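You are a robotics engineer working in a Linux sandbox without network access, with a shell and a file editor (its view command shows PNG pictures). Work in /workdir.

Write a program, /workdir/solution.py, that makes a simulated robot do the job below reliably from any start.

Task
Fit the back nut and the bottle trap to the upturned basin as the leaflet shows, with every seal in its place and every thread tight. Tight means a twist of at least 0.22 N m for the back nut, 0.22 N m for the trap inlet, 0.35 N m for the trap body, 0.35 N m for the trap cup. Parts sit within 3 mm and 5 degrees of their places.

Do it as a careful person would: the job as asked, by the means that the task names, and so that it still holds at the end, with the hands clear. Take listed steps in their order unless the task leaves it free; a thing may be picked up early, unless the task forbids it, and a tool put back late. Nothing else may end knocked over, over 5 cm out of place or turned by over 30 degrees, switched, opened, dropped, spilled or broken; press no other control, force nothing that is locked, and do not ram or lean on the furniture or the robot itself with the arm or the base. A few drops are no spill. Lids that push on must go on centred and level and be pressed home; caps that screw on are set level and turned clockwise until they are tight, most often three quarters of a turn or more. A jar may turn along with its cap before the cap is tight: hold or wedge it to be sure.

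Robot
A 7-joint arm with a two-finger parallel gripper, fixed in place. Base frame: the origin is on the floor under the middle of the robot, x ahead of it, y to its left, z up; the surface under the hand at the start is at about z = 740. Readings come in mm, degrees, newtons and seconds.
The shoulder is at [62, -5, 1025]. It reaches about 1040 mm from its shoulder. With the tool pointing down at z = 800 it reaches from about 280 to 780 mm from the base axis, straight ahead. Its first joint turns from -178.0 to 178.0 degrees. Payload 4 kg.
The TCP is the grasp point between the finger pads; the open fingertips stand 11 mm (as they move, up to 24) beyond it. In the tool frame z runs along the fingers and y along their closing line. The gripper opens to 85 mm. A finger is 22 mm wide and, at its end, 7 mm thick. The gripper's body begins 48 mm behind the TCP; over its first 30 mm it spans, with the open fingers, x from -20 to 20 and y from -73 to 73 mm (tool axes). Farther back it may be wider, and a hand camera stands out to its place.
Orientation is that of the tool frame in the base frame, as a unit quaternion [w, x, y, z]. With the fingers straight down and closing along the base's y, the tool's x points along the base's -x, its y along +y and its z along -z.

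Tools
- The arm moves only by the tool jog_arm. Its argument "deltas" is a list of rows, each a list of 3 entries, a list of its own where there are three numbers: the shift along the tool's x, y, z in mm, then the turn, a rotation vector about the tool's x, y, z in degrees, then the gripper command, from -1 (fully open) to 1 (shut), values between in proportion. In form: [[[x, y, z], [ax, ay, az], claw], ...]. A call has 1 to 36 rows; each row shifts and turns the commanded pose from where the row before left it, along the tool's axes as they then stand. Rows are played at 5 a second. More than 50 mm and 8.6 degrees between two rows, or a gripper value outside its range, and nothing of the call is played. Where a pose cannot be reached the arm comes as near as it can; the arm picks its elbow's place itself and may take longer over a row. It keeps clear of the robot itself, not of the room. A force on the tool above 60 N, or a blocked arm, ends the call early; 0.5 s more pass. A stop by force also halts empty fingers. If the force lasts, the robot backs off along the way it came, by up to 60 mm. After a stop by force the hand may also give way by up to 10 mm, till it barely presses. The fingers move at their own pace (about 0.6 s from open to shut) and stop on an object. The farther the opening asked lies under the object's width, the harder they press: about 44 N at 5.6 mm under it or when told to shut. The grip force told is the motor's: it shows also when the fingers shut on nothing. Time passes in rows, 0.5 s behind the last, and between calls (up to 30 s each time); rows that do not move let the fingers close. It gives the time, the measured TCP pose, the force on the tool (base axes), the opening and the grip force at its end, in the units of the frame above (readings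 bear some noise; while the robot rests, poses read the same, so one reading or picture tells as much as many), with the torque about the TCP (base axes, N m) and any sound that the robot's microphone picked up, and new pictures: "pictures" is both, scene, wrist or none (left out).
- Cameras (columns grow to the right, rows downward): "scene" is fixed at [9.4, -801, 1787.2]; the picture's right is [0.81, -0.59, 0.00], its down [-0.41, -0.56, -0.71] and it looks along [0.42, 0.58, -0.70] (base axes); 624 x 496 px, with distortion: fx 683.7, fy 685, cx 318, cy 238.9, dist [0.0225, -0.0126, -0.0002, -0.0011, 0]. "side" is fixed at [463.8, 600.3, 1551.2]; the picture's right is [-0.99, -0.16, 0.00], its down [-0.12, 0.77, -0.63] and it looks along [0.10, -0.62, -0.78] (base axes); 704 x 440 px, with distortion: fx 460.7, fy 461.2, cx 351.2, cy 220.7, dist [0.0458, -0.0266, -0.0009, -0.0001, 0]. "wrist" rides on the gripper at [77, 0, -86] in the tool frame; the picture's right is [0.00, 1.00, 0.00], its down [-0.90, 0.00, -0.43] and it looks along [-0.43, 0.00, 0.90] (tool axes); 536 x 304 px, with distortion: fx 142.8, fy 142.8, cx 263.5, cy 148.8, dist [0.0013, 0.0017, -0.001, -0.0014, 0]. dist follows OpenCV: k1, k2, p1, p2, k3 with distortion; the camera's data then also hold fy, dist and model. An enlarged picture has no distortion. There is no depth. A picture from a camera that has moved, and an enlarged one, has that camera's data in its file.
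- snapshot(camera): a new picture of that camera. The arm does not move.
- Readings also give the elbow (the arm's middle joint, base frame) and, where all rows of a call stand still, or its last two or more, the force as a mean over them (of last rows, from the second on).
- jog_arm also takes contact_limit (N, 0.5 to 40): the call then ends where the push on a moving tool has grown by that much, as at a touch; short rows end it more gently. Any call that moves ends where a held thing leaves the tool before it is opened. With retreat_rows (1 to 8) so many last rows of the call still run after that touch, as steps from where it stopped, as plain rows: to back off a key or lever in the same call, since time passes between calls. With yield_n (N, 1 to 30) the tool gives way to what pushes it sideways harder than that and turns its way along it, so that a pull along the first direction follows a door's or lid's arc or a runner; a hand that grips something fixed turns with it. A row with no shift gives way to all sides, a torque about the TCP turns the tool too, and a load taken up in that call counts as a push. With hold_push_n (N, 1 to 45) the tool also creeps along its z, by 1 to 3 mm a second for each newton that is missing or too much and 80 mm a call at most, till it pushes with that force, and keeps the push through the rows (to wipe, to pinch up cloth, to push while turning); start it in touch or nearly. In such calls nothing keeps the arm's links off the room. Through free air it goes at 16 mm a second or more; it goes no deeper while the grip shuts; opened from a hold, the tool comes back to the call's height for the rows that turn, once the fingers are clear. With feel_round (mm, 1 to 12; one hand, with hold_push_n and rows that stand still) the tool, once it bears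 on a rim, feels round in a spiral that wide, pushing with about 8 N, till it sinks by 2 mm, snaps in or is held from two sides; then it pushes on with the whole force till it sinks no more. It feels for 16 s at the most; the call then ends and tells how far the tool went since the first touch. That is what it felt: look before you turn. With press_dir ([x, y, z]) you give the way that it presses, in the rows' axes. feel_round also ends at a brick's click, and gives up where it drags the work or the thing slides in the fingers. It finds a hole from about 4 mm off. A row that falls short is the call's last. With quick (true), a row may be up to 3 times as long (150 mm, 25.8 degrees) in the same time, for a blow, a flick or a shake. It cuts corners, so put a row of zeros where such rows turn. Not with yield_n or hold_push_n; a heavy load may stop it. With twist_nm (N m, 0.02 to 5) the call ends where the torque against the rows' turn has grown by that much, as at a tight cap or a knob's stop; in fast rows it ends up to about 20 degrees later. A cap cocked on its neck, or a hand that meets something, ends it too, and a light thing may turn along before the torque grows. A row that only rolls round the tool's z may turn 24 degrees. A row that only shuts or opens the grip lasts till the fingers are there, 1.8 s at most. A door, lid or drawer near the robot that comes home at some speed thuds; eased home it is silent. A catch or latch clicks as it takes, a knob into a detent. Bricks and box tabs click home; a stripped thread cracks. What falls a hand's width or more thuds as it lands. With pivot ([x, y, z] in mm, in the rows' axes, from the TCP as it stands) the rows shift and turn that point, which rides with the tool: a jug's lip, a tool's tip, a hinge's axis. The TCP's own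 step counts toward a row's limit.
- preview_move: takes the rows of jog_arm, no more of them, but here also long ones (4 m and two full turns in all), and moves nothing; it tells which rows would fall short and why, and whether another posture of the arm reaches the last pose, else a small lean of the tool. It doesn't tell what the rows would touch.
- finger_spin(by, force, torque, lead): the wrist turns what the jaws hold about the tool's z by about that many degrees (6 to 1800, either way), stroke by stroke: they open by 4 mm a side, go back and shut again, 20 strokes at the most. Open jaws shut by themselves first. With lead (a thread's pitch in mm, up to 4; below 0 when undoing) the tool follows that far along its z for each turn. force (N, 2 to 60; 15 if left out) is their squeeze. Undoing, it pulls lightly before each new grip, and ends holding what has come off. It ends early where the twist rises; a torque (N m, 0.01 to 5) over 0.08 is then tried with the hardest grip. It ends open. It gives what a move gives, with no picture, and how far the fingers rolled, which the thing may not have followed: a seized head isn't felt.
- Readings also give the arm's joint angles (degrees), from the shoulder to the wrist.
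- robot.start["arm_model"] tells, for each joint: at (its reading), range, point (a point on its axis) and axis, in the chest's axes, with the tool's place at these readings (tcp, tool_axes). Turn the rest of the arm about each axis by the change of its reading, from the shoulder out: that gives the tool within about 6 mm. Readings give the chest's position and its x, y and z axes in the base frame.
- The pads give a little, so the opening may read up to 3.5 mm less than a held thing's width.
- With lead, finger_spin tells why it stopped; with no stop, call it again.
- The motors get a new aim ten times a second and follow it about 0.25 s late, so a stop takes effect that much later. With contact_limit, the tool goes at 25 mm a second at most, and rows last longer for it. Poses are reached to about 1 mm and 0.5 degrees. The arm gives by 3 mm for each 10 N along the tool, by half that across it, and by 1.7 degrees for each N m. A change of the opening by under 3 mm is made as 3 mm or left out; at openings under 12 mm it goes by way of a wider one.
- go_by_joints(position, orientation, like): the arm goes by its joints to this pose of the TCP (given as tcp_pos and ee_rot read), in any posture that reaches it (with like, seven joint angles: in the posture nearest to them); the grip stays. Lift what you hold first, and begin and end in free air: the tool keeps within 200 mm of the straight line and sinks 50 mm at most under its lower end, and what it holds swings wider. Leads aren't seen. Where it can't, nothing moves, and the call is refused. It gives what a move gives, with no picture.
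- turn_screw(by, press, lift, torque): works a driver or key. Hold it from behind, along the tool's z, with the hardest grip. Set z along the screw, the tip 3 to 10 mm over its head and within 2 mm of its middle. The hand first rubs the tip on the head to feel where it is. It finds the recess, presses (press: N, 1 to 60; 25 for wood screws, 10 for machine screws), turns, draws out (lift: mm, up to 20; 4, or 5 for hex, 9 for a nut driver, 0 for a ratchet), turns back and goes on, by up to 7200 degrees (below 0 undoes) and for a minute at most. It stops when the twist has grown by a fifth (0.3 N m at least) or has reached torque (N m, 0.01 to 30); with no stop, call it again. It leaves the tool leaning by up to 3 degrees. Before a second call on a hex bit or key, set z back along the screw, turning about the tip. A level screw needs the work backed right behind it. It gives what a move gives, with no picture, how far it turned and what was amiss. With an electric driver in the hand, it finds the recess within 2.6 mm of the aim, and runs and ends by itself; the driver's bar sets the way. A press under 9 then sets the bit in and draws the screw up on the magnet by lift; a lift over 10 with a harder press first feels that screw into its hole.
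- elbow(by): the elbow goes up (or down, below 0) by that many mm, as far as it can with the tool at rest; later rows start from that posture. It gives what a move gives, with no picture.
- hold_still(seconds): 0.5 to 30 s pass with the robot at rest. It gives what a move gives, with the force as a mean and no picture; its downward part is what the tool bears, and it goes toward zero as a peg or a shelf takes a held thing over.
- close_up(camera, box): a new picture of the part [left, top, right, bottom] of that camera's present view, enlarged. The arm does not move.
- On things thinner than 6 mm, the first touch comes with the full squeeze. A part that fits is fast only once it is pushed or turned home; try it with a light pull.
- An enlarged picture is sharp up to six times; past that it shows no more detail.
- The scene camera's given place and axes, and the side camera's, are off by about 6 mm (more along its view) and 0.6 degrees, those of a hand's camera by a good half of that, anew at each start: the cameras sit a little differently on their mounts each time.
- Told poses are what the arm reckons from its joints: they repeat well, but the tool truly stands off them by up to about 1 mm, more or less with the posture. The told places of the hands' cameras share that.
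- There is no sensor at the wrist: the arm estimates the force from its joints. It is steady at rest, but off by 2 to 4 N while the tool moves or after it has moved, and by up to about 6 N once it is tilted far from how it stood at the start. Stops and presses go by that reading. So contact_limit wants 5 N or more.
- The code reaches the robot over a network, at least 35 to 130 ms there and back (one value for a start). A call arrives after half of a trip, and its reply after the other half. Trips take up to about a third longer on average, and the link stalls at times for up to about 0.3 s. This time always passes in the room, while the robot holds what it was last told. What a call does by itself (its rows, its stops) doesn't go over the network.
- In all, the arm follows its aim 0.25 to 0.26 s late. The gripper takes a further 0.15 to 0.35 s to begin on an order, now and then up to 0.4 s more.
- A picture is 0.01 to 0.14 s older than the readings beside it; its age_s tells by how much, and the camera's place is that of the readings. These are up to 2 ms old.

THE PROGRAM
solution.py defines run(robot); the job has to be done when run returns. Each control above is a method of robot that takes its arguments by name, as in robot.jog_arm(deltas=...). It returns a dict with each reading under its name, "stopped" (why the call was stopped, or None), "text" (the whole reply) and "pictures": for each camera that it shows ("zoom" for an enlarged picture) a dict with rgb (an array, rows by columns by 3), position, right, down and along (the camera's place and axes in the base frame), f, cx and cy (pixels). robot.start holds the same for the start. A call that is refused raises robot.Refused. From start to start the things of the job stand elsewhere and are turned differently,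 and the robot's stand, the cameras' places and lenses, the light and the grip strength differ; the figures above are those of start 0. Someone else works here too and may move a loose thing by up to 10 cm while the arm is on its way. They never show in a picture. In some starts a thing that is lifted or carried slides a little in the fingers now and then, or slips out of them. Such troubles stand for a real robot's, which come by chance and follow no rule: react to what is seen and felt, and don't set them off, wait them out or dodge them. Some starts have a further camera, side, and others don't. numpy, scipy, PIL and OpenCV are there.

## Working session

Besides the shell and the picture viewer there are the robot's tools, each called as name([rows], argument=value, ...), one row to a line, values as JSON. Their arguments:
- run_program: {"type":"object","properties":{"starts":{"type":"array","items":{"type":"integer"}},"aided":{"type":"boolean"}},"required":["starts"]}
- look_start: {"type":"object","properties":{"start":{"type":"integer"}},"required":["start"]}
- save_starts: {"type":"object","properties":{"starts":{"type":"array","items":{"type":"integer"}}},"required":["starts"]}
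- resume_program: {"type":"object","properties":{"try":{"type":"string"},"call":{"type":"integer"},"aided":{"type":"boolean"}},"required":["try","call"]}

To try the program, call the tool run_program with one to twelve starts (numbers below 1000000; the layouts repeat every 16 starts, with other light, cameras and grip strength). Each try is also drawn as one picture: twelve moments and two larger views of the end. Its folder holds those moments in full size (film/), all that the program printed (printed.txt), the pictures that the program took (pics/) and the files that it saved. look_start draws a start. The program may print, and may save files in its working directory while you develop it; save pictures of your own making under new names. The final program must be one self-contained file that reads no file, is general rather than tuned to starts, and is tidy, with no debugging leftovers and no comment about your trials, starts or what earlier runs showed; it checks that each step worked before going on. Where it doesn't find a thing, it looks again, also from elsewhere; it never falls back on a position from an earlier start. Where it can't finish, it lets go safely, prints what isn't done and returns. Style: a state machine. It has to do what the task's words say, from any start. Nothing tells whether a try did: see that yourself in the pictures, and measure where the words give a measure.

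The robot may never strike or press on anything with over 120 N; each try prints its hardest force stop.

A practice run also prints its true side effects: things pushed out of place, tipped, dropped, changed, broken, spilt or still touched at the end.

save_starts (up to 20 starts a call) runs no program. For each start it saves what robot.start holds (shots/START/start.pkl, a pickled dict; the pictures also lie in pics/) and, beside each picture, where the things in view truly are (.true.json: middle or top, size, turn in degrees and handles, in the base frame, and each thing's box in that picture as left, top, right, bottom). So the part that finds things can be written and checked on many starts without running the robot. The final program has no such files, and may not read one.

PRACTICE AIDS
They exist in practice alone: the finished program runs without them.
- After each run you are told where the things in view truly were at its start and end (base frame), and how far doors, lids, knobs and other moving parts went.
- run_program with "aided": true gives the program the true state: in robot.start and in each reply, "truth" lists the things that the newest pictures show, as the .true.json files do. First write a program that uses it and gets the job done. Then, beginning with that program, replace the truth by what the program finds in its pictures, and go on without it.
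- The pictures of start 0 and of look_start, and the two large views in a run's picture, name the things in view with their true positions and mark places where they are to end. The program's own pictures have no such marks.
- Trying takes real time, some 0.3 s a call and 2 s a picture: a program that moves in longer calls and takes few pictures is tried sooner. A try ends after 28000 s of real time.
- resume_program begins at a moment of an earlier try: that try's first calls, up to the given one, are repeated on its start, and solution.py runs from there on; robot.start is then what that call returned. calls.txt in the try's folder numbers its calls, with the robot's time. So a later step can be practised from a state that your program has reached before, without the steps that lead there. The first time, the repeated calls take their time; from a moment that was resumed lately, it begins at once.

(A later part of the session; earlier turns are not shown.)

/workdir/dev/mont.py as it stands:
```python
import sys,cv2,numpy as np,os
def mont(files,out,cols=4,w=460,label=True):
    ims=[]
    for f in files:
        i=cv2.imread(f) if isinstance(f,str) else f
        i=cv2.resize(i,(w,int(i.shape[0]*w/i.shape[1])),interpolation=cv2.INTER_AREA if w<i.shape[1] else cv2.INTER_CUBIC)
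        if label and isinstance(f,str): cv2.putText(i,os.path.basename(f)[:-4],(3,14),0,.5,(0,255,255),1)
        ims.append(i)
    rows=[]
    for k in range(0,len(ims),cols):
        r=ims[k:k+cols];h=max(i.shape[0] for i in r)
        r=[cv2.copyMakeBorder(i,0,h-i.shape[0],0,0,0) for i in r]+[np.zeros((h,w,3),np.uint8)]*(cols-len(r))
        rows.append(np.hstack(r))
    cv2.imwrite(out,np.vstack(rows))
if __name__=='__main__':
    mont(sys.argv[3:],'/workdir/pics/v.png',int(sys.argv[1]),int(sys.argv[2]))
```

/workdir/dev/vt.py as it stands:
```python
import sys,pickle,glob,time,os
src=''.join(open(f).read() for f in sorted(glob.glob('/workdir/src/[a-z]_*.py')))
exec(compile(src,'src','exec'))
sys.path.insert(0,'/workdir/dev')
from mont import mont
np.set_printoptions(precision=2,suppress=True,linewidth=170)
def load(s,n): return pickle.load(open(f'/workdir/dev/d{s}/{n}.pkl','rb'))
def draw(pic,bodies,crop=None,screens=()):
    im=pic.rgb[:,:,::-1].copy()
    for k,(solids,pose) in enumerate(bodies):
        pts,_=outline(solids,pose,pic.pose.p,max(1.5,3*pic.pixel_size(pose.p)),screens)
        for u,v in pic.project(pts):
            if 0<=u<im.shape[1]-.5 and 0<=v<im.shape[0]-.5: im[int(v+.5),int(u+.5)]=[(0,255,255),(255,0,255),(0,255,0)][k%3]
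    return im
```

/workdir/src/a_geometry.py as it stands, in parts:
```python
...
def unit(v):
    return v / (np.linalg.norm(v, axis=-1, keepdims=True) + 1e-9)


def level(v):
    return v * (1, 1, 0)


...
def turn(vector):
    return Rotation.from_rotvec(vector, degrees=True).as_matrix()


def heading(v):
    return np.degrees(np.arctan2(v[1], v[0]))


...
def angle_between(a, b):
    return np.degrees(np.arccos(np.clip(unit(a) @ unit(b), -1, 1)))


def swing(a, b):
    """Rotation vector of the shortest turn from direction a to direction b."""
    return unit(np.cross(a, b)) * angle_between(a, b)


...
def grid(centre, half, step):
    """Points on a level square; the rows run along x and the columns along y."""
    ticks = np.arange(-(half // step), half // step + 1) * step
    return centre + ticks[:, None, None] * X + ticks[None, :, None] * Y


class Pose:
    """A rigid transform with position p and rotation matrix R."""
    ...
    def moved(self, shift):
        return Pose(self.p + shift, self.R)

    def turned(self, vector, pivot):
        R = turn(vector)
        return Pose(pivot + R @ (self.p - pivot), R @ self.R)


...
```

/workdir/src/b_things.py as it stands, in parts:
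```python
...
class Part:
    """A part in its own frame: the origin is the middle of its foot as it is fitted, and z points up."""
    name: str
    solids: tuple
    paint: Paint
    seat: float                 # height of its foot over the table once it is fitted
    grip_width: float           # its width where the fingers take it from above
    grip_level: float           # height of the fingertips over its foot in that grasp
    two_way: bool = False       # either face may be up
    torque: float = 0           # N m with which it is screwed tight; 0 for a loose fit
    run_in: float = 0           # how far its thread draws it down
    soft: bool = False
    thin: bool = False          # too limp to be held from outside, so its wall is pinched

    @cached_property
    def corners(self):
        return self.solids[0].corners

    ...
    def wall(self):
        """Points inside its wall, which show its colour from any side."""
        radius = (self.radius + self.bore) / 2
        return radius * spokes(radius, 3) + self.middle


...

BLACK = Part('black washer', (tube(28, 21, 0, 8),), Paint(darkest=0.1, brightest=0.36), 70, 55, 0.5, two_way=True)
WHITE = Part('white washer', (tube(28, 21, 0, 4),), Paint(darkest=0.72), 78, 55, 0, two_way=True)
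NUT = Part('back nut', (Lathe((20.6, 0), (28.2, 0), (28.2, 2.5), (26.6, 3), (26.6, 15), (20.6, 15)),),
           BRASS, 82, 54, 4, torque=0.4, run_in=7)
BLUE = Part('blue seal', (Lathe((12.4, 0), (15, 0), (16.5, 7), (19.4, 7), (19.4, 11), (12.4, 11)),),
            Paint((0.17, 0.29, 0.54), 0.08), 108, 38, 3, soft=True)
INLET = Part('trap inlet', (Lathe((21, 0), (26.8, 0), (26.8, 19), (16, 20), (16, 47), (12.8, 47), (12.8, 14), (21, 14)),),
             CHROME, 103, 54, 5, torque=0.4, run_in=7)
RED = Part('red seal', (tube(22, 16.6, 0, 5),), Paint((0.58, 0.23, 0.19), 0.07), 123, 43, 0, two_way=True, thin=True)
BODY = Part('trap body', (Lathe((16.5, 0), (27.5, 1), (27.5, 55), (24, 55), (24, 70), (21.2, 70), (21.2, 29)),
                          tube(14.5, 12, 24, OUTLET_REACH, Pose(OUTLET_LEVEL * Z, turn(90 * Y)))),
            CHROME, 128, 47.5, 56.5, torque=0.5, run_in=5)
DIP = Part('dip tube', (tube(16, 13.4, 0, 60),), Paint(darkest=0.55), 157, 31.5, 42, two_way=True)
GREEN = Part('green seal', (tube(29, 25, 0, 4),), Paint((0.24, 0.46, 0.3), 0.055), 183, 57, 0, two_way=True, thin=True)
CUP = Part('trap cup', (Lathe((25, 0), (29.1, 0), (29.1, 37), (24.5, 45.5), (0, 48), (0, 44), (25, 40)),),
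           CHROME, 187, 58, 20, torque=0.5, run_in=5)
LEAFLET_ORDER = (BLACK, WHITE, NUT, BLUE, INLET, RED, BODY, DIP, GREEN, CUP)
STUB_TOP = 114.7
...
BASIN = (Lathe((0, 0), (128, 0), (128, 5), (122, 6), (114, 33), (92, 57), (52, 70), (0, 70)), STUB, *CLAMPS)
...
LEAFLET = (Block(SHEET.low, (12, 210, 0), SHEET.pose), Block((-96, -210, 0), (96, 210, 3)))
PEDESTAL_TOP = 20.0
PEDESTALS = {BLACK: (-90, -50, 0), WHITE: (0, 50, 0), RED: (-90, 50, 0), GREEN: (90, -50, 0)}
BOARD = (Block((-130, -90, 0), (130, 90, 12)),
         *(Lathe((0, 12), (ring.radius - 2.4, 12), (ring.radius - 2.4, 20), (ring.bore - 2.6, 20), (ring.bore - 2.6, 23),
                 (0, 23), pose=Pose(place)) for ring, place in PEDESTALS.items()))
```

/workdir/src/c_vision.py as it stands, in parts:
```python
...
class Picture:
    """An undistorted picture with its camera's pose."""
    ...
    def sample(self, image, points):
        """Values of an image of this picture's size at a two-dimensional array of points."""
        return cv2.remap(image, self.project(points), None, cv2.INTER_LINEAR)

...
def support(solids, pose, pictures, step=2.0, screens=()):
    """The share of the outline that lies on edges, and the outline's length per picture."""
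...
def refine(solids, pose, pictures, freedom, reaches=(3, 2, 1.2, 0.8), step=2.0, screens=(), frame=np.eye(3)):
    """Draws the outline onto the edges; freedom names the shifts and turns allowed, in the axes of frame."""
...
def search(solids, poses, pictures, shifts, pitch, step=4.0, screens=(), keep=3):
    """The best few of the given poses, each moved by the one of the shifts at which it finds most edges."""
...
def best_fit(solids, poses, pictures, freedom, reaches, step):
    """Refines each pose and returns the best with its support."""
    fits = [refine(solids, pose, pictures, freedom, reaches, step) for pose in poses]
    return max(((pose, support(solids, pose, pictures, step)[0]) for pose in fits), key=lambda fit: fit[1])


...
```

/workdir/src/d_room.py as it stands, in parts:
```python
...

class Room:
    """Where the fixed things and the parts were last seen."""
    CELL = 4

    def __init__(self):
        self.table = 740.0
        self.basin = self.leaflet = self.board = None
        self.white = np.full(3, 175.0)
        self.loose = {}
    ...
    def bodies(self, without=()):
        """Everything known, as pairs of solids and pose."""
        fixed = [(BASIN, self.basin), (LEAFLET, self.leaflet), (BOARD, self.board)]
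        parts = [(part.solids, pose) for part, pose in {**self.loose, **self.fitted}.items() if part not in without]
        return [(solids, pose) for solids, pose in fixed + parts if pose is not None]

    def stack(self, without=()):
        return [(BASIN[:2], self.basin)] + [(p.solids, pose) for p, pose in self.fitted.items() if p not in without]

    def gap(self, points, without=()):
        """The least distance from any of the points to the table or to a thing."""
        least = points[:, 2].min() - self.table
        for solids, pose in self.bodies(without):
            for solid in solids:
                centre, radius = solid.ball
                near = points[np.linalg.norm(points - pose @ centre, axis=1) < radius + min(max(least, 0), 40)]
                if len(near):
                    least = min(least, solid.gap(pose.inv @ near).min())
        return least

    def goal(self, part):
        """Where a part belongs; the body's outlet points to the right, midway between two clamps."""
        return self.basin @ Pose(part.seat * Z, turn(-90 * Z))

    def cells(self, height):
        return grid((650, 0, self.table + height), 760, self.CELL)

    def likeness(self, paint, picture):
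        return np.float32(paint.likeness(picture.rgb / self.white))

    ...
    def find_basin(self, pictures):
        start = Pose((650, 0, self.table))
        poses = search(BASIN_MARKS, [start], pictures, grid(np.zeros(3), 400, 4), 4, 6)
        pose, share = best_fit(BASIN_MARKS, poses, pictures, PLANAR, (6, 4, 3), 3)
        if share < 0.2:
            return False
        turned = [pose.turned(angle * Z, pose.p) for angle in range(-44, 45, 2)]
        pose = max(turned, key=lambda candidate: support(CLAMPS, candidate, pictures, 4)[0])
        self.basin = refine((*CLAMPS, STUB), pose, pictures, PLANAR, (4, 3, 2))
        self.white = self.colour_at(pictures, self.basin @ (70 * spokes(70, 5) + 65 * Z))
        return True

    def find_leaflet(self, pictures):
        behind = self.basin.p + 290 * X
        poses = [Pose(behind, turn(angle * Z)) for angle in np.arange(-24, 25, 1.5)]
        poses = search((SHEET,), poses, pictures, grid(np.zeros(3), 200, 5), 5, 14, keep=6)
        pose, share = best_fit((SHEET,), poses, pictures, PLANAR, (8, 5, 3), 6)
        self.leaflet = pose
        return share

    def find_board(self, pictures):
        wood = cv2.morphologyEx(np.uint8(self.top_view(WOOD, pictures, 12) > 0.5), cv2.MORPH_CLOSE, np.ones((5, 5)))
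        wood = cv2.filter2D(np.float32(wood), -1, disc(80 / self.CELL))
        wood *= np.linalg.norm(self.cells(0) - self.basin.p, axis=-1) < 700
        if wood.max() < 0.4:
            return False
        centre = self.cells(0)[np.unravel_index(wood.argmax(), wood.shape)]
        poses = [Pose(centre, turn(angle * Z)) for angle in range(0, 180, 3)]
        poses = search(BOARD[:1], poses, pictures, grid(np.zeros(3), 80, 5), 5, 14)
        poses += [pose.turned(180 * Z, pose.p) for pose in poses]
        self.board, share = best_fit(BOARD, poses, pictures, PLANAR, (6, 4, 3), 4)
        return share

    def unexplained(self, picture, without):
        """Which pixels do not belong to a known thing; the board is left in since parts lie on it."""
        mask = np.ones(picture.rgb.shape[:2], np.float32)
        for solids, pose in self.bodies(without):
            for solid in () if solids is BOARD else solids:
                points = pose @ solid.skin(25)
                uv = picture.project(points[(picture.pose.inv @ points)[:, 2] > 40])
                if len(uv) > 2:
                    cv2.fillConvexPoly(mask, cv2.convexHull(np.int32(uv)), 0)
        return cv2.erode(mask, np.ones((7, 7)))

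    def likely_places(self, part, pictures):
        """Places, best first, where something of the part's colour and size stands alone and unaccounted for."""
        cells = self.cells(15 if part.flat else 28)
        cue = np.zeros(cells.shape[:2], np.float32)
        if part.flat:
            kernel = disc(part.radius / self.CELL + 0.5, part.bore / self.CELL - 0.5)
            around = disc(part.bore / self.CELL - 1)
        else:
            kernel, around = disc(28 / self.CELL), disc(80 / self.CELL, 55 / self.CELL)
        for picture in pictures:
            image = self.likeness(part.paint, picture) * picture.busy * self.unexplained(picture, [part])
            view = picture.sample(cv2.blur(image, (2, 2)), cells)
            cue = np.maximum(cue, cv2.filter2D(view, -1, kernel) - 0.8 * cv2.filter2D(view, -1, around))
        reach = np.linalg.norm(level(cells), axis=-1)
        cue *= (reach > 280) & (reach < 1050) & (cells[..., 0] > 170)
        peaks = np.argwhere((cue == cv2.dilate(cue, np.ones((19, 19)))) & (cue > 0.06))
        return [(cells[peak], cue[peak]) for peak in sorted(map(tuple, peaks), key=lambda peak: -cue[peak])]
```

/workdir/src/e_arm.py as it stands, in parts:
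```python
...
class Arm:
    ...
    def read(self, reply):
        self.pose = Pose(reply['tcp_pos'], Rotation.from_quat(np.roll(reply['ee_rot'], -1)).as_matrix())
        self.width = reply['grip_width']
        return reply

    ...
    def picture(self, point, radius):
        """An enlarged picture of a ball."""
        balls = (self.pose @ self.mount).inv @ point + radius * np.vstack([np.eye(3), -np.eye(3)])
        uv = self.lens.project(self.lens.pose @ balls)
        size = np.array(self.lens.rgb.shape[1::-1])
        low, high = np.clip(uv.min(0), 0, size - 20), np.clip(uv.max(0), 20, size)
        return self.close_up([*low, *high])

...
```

```bash
cd /workdir; python3 - <<'EOF'
import re
s=open('src/d_room.py').read()
old=s[s.index("    def gap(self, points, without=()):"):s.index("    def goal(self, part):")]
new='''    def gaps(self, balls, without=()):
        """Distances from balls (x, y, z, radius) to the table and then to each solid near them."""
        points, radii = balls[:, :3], balls[:, 3]
        gaps = [(points[:, 2] - radii).min() - self.table]
        for solids, pose in self.bodies(without):
            for solid in solids:
                centre, radius = solid.ball
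                near = np.linalg.norm(points - pose @ centre, axis=1) < radius + radii + 25
                if near.any():
                    gaps.append((solid.gap(pose.inv @ points[near]) - radii[near]).min())
        return np.array(gaps)

    def stack_top(self):
        return self.table + max([STUB_TOP] + [part.seat + part.height for part in self.fitted])

    def ground(self, points):
        """The height of the table or of the basin's dome under points."""
        dome = BASIN[0].corners[:1:-1]
        radius = np.linalg.norm(level(points - self.basin.p), axis=-1)
        return self.table + np.interp(radius, dome.real, dome.imag, right=0)

'''
s=s.replace(old,new)
s=s.replace('''        return grid((650, 0, self.table + height), 760, self.CELL)
''','''        cells = grid((650, 0, height), 760, self.CELL)
        return cells + self.ground(cells)[..., None] * Z
''')
s=s.replace('''        self.leaflet = pose
        return share
''','''        if share > 0.3:
            self.leaflet = pose
''')
s=s.replace('''            return False
        centre = self.cells(0)''','''            return
        centre = self.cells(0)''')
s=s.replace('''        self.board, share = best_fit(BOARD, poses, pictures, PLANAR, (6, 4, 3), 4)
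        return share
''','''        pose, share = best_fit(BOARD, poses, pictures, PLANAR, (6, 4, 3), 4)
        if share > 0.22:
            self.board = pose
''')
s=s.replace('''        if share < 0.2:
            return False
        turned''','''        if share < 0.2:
            return
        turned''').replace('''+ 65 * Z))
        return True
''','''+ 65 * Z))
''')
s=s.replace('''    def unexplained(self, picture, without):
        """Which pixels do not belong to a known thing; the board is left in since parts lie on it."""
        mask = np.ones(picture.rgb.shape[:2], np.float32)
        for solids, pose in self.bodies(without):
            for solid in () if solids is BOARD else solids:
''','''    def unexplained(self, picture, part):
        """Which pixels do not belong to another known thing; what the part may lie on is left in."""
        mask = np.ones(picture.rgb.shape[:2], np.float32)
        beds = (*BOARD, BASIN[0]) if part.flat and part is not WHITE else BOARD
        for solids, pose in self.bodies([part]):
            for solid in (solid for solid in solids if not any(solid is bed for bed in beds)):
''').replace("self.unexplained(picture, [part])","self.unexplained(picture, part)")
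s+='''
    def resting(self, part, R, place):
        """The pose of a part turned by R with its middle over a place and its lowest point on the ground."""
        pose = Pose(-R @ part.middle, R)
        return pose.moved(level(place) + (self.ground(place) - (pose @ part.skin)[:, 2].min()) * Z)

    def fit(self, part, poses, pictures, shifts):
        """The best fit of a part near any of the poses."""
        screens = self.stack([part])
        poses = search(part.solids, poses, pictures, shifts, 2.4, screens=screens, keep=4)
        poses = [refine(part.solids, pose, pictures, FREE, (2.5, 1.5, 1), 3, screens) for pose in poses]
        fits = [self.judge(part, pose, pictures) for pose in poses]
        return max(fits, key=lambda fit: fit.weight)

    def judge(self, part, pose, pictures):
        share, length = support(part.solids, pose, pictures, 2, self.stack([part]))
        colour = np.mean([picture.sample(self.likeness(part.paint, picture), pose @ part.wall[None]) for picture in pictures])
        clash = min(gap(solids, place, pose @ part.skin).min() for solids, place in self.stack([part]))
        sunk = self.table - (pose @ part.skin)[:, 2].min()
        return Fit(part, pose, share if colour > 0.25 and clash > -4 and sunk < 4 else 0, length, colour)

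    def come_to_rest(self, fit, pictures):
        """Takes the errors in height and tilt out of a fit that is close to a way in which the part can rest."""
        part, pose = fit.part, fit.pose
        middle = pose @ part.middle
        if part.two_way and pose.tilt > 90:
            pose = pose.turned(180 * pose.R[:, 0], middle)
        axis = min([Z, -Z] + ([] if part.flat else [unit(level(pose.axis))]), key=lambda v: angle_between(v, pose.axis))
        rest = pose.turned(swing(pose.axis, axis), middle)
        heights = self.table + np.array([0, BOARD_TOP, PEDESTAL_TOP] if part.flat else [0]) - (rest @ part.skin)[:, 2].min()
        rest = rest.moved(min(heights, key=abs) * Z)
        if angle_between(axis, pose.axis) < (3.5 if part.flat else 6) and min(np.abs(heights)) < 2.5:
            lying = abs(axis[2]) < 0.5
            freedom, frame = ((1, 1, 0, 1, 0, 1), turn(heading(axis) * Z)) if lying else (PLANAR, np.eye(3))
            return refine(part.solids, rest, pictures, freedom, (1.5, 1, 0.8), 2, self.stack([part]), frame)
        return refine(part.solids, pose, pictures, FREE, (1, 0.8), 2, self.stack([part]))

    def recognise(self, parts, pictures, place):
        """Finds out which of the parts lies at a place and how, and notes it. Returns that part or None."""
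        uneven = self.gaps(np.array([[*place, 0]]), LEAFLET_ORDER)[1:].min(initial=99) < 35
        shifts = grid(np.zeros(3), 29, 2.4) + np.arange(0, 25 if uneven else 1, 4)[:, None, None, None] * Z
        fits = []
        for thorough in (False, True):
            for part in parts:
                poses = [self.resting(part, R, place) for R in attitudes(part, thorough)]
                fits.append(self.fit(part, poses, pictures, shifts))
            best = max(fits, key=lambda fit: fit.weight)
            if best.share > best.part.clarity * (0.6 if thorough else 0.8):
                self.loose[best.part] = self.come_to_rest(best, pictures)
                return best.part
        return None
'''
s=s.replace('''class Room:''','''def attitudes(part, thorough):
    """The ways a part may be turned: how it rests on a flat top or, if thorough, how it may lean on something."""
    if part is BODY:
        rolls = range(0, 360, 30) if thorough else (90, 270)
        upright = [turn(yaw * Z) @ turn(tilt * X) for tilt in (0, 180) for yaw in range(0, 360, 20)]
        return upright + [turn(yaw * Z) @ turn(90 * Y) @ turn(roll * Z) for yaw in range(0, 360, 10) for roll in rolls]
    tilts = range(12, 180, 12) if thorough else (0, 180) if part.flat else (0, 90, 180)
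    return [turn(yaw * Z) @ turn(tilt * Y) for tilt in tilts if tilt <= 96 or not part.two_way
            for yaw in np.linspace(0, 360, 1 + int(31 * np.sin(np.radians(tilt))), endpoint=False)]


@dataclass
class Fit:
    """A part's model laid over pictures: the share of its outline that lies on edges, and the outline's length."""
    part: Part
    pose: Pose
    share: float
    length: float
    colour: float

    @property
    def weight(self):
        return (self.share - 0.08) * self.length


class Room:''')
open('src/d_room.py','w').write(s)
s=open('src/b_things.py').read()
s=s.replace('''    two_way: bool = False ''','''    clarity: float              # the share of its outline that shows as edges in a close picture
    two_way: bool = False ''')
s=s.replace("70, 55, 0.5, two_way","70, 55, 0.5, 0.5, two_way").replace("78, 55, 0, two_way","78, 55, 0, 0.5, two_way").replace("82, 54, 4, torque","82, 54, 4, 0.33, torque").replace("108, 38, 3, soft","108, 38, 3, 0.45, soft").replace("103, 54, 5, torque","103, 54, 5, 0.35, torque").replace("123, 43, 0, two_way","123, 43, 0, 0.5, two_way").replace("47.5, 56.5, torque","47.5, 56.5, 0.22, torque").replace("31.5, 42, two_way","31.5, 42, 0.5, two_way").replace("183, 57, 0, two_way","183, 57, 0, 0.5, two_way").replace("58, 20, torque","58, 20, 0.22, torque")
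s=s.replace("PEDESTAL_TOP = 20.0","BOARD_TOP, PEDESTAL_TOP = 12.0, 20.0")
open('src/b_things.py','w').write(s)
EOF
cat > dev/t21.py <<'EOF'
exec(open('/workdir/dev/vt.py').read())
CAL=pickle.load(open('/workdir/dev/cal.pkl','rb'))
N={'black':(BLACK,'thick black washer'),'white':(WHITE,'white washer'),'red':(RED,'red seal'),'green':(GREEN,'green seal'),'nut':(NUT,'back nut'),'blue':(BLUE,'blue seal'),'tube':(DIP,'dip tube'),'cup':(CUP,'trap cup'),'inlet':(INLET,'trap inlet'),'body':(BODY,'trap body')}
def room(s):
    r=Room(); r.__dict__.update(pickle.load(open('/tmp/room%d.pkl'%s,'rb'))); return r
if __name__=='__main__':
  rng=np.random.default_rng(0)
  for s in map(int,sys.argv[1:]):
    C=Pose(*CAL[s][1:]); r=room(s); o=''; t0=time.time()
    for n,(part,name) in N.items():
        D=[load(s,n+str(k)) for k in (1,2)]; P=[Picture(d,C) for d in D]; t=D[0]['truth'][name]; c=np.array(t['centre'])+rng.uniform(-8,8,3)
        got=r.recognise([part] if part.flat else [DIP,CUP,INLET,BODY],P,c)
        if got is not part: o+=' | %s->%s'%(n,got and got.name); continue
        q=r.loose[part]; f=r.judge(part,q,P); m=q@part.middle+(11.3*q.R[:,0] if part is BODY else 0)
        o+=' | %s %.2f c%.1f e%.1f t%d/%d'%(n[:3],f.share,f.colour,np.hypot(*(m-t['centre'])[:2]),q.tilt,t['tilt'])
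    print(s,o,'%.0fs'%(time.time()-t0),flush=True)
EOF
(OMP_NUM_THREADS=1 python3 dev/t21.py 0 1 2 3 4 5 6 7 > /tmp/a.txt 2>&1 &  OMP_NUM_THREADS=1 python3 dev/t21.py 8 9 10 11 12 13 14 15 > /tmp/b.txt 2>&1; wait); cat /tmp/a.txt /tmp/b.txt
```

```text
0  | bla 0.52 c1.0 e1.9 t0/0 | whi 0.65 c1.0 e1.9 t0/0 | red 0.56 c0.9 e1.6 t0/0 | gre 0.57 c0.8 e2.1 t0/0 | nut 0.33 c0.9 e1.6 t0/0 | blu 0.60 c1.0 e0.9 t0/0 | tub 0.67 c0.6 e2.1 t0/0 | cup 0.21 c1.0 e1.3 t0/0 | inl 0.37 c0.9 e1.6 t0/0 | bod 0.21 c1.0 e1.7 t89/90 30s
1  | bla 0.55 c1.0 e0.8 t0/0 | whi 0.67 c1.0 e0.9 t0/0 | red 0.53 c0.9 e0.4 t0/0 | gre 0.57 c0.8 e0.7 t0/0 | nut 0.34 c0.9 e0.6 t0/0 | blu 0.61 c1.0 e1.6 t0/0 | tub 0.68 c0.6 e0.9 t0/0 | cup 0.26 c1.0 e1.3 t0/0 | inl 0.38 c0.9 e1.5 t0/0 | bod 0.26 c1.0 e1.3 t90/90 27s
2  | bla 0.49 c0.9 e1.3 t0/0 | whi 0.65 c1.0 e1.1 t0/0 | red 0.52 c0.9 e0.5 t0/0 | gre 0.51 c0.8 e0.8 t0/0 | nut 0.27 c0.6 e1.8 t12/14 | blu 0.51 c1.0 e1.0 t0/0 | tub 0.60 c0.3 e0.7 t0/0 | cup 0.20 c1.0 e1.3 t0/0 | inl 0.36 c0.9 e1.2 t0/0 | bod 0.24 c1.0 e1.6 t89/90 45s
3  | bla 0.54 c1.0 e0.5 t0/0 | whi 0.62 c1.0 e0.2 t0/0 | red 0.52 c0.9 e0.6 t0/0 | gre 0.56 c0.8 e0.6 t0/0 | nut 0.29 c0.8 e0.7 t0/0 | blu 0.57 c0.9 e0.5 t0/0 | tub 0.69 c0.6 e0.3 t0/0 | cup 0.26 c1.0 e1.1 t0/0 | inl 0.34 c0.9 e1.0 t0/0 | bod 0.24 c1.0 e0.6 t90/90 30s
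4  | bla 0.44 c0.9 e0.9 t0/0 | whi 0.63 c1.0 e1.4 t0/0 | red 0.44 c0.9 e0.4 t0/0 | gre 0.44 c0.8 e0.9 t0/0 | nut 0.25 c0.7 e1.4 t14/16 | blu 0.51 c0.9 e0.9 t0/0 | tub 0.56 c0.7 e1.8 t0/0 | cup 0.18 c1.0 e1.4 t0/0 | inl 0.28 c0.8 e2.2 t0/0 | bod 0.20 c1.0 e1.2 t89/90 48s
5  | bla 0.53 c1.0 e0.6 t0/0 | whi 0.64 c1.0 e0.6 t0/0 | red 0.55 c0.9 e0.7 t0/0 | gre 0.56 c0.9 e0.4 t0/0 | nut 0.26 c0.8 e0.5 t0/0 | blu 0.60 c1.0 e0.5 t0/0 | tub 0.67 c0.6 e1.4 t0/0 | cup 0.29 c1.0 e1.2 t1/0 | inl 0.31 c0.9 e1.0 t0/0 | bod 0.30 c1.0 e1.1 t90/90 32s
6  | bla 0.51 c1.0 e0.7 t0/0 | whi 0.64 c1.0 e1.1 t0/0 | red 0.52 c0.9 e1.3 t0/0 | gre 0.52 c0.9 e1.0 t0/0 | nut 0.31 c0.8 e1.1 t0/0 | blu 0.50 c1.0 e1.2 t0/0 | tub 0.63 c0.7 e0.8 t0/0 | cup 0.23 c1.0 e0.3 t0/0 | inl 0.32 c0.9 e0.7 t0/0 | bod 0.26 c1.0 e0.4 t89/90 30s
7  | bla 0.50 c1.0 e0.9 t0/0 | whi 0.68 c1.0 e0.9 t0/0 | red 0.57 c0.9 e1.1 t0/0 | gre 0.59 c0.9 e0.5 t0/0 | nut 0.36 c1.0 e1.0 t0/0 | blu 0.60 c1.0 e1.8 t0/0 | tub 0.69 c0.6 e0.8 t0/0 | cup 0.26 c1.0 e0.9 t0/0 | inl 0.39 c0.9 e0.3 t0/0 | bod 0.24 c1.0 e1.0 t90/90 30s
8  | bla 0.47 c0.9 e1.5 t0/0 | whi 0.64 c1.0 e1.7 t0/0 | red 0.49 c0.9 e1.7 t0/0 | gre 0.50 c0.9 e1.7 t0/0 | nut 0.27 c0.9 e1.5 t0/0 | blu 0.52 c1.0 e1.7 t0/0 | tub 0.58 c0.6 e0.2 t0/0 | cup 0.16 c1.0 e0.5 t0/0 | inl 0.31 c0.9 e1.3 t0/0 | bod 0.18 c1.0 e0.7 t89/90 31s
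9  | bla 0.56 c1.0 e0.3 t0/0 | whi 0.69 c1.0 e0.6 t0/0 | red 0.58 c0.9 e0.4 t0/0 | gre 0.61 c0.9 e0.9 t0/0 | nut 0.33 c0.6 e1.0 t17/20 | blu 0.57 c0.9 e0.1 t32/33 | tub 0.69 c0.7 e1.8 t0/0 | cup 0.27 c1.0 e1.5 t0/0 | inl 0.34 c0.9 e1.1 t0/0 | bod 0.25 c1.0 e0.8 t89/90 55s
10  | bla 0.44 c1.0 e0.8 t0/0 | whi 0.64 c1.0 e1.6 t0/0 | red 0.48 c1.0 e1.4 t0/0 | gre 0.48 c0.8 e1.4 t0/0 | nut 0.25 c0.7 e0.9 t10/13 | blu 0.53 c1.0 e1.4 t0/0 | tub 0.59 c0.6 e1.6 t0/0 | cup 0.18 c1.0 e2.7 t0/0 | inl 0.30 c0.9 e1.9 t0/0 | bod 0.25 c1.0 e1.0 t90/90 46s
11  | bla 0.51 c1.0 e1.1 t0/0 | whi 0.65 c1.0 e0.7 t0/0 | red 0.53 c0.9 e0.7 t0/0 | gre 0.51 c0.9 e1.0 t0/0 | nut 0.31 c0.9 e0.7 t0/0 | blu 0.56 c1.0 e1.5 t0/0 | tub 0.64 c0.7 e1.7 t0/0 | cup 0.22 c0.9 e1.8 t0/0 | inl 0.30 c0.9 e2.0 t0/0 | bod 0.28 c1.0 e2.0 t90/90 31s
12  | bla 0.57 c1.0 e1.4 t0/0 | whi 0.68 c1.0 e0.7 t0/0 | red 0.56 c0.9 e1.1 t0/0 | gre 0.57 c0.9 e0.9 t0/0 | nut 0.33 c0.8 e1.2 t0/0 | blu 0.62 c1.0 e0.3 t0/0 | tub 0.64 c0.8 e0.3 t0/0 | cup 0.25 c1.0 e0.7 t0/0 | inl 0.36 c0.9 e0.6 t0/0 | bod 0.31 c1.0 e1.1 t89/90 31s
13  | bla 0.52 c1.0 e0.3 t0/0 | whi 0.67 c1.0 e0.3 t0/0 | red 0.55 c0.9 e0.6 t0/0 | gre 0.56 c0.9 e0.4 t0/0 | nut 0.30 c0.9 e0.4 t0/0 | blu 0.58 c1.0 e0.2 t0/0 | tub 0.67 c0.7 e0.5 t0/0 | cup 0.22 c1.0 e0.6 t0/0 | inl 0.35 c0.9 e0.5 t0/0 | bod 0.24 c1.0 e0.3 t89/90 32s
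14  | bla 0.56 c1.0 e0.9 t0/0 | whi 0.68 c1.0 e0.6 t0/0 | red 0.58 c0.9 e1.0 t0/0 | gre 0.61 c0.9 e1.3 t0/0 | nut 0.34 c0.9 e0.3 t0/0 | blu 0.65 c1.0 e0.6 t0/0 | tub 0.69 c0.7 e0.4 t0/0 | cup 0.26 c1.0 e0.8 t0/0 | inl 0.36 c0.9 e0.2 t0/0 | bod 0.26 c1.0 e0.5 t89/90 31s
15  | bla 0.48 c1.0 e1.2 t4/0 | whi 0.62 c1.0 e1.2 t0/0 | red 0.52 c0.9 e1.1 t0/0 | gre 0.53 c0.8 e1.2 t0/0 | nut 0.28 c0.9 e0.6 t0/0 | blu 0.43 c1.0 e2.3 t0/0 | tub 0.65 c0.7 e0.3 t0/0 | cup 0.21 c1.0 e0.7 t0/0 | inl 0.32 c0.9 e1.9 t0/0 | bod 0.29 c1.0 e0.5 t89/90 26s
```

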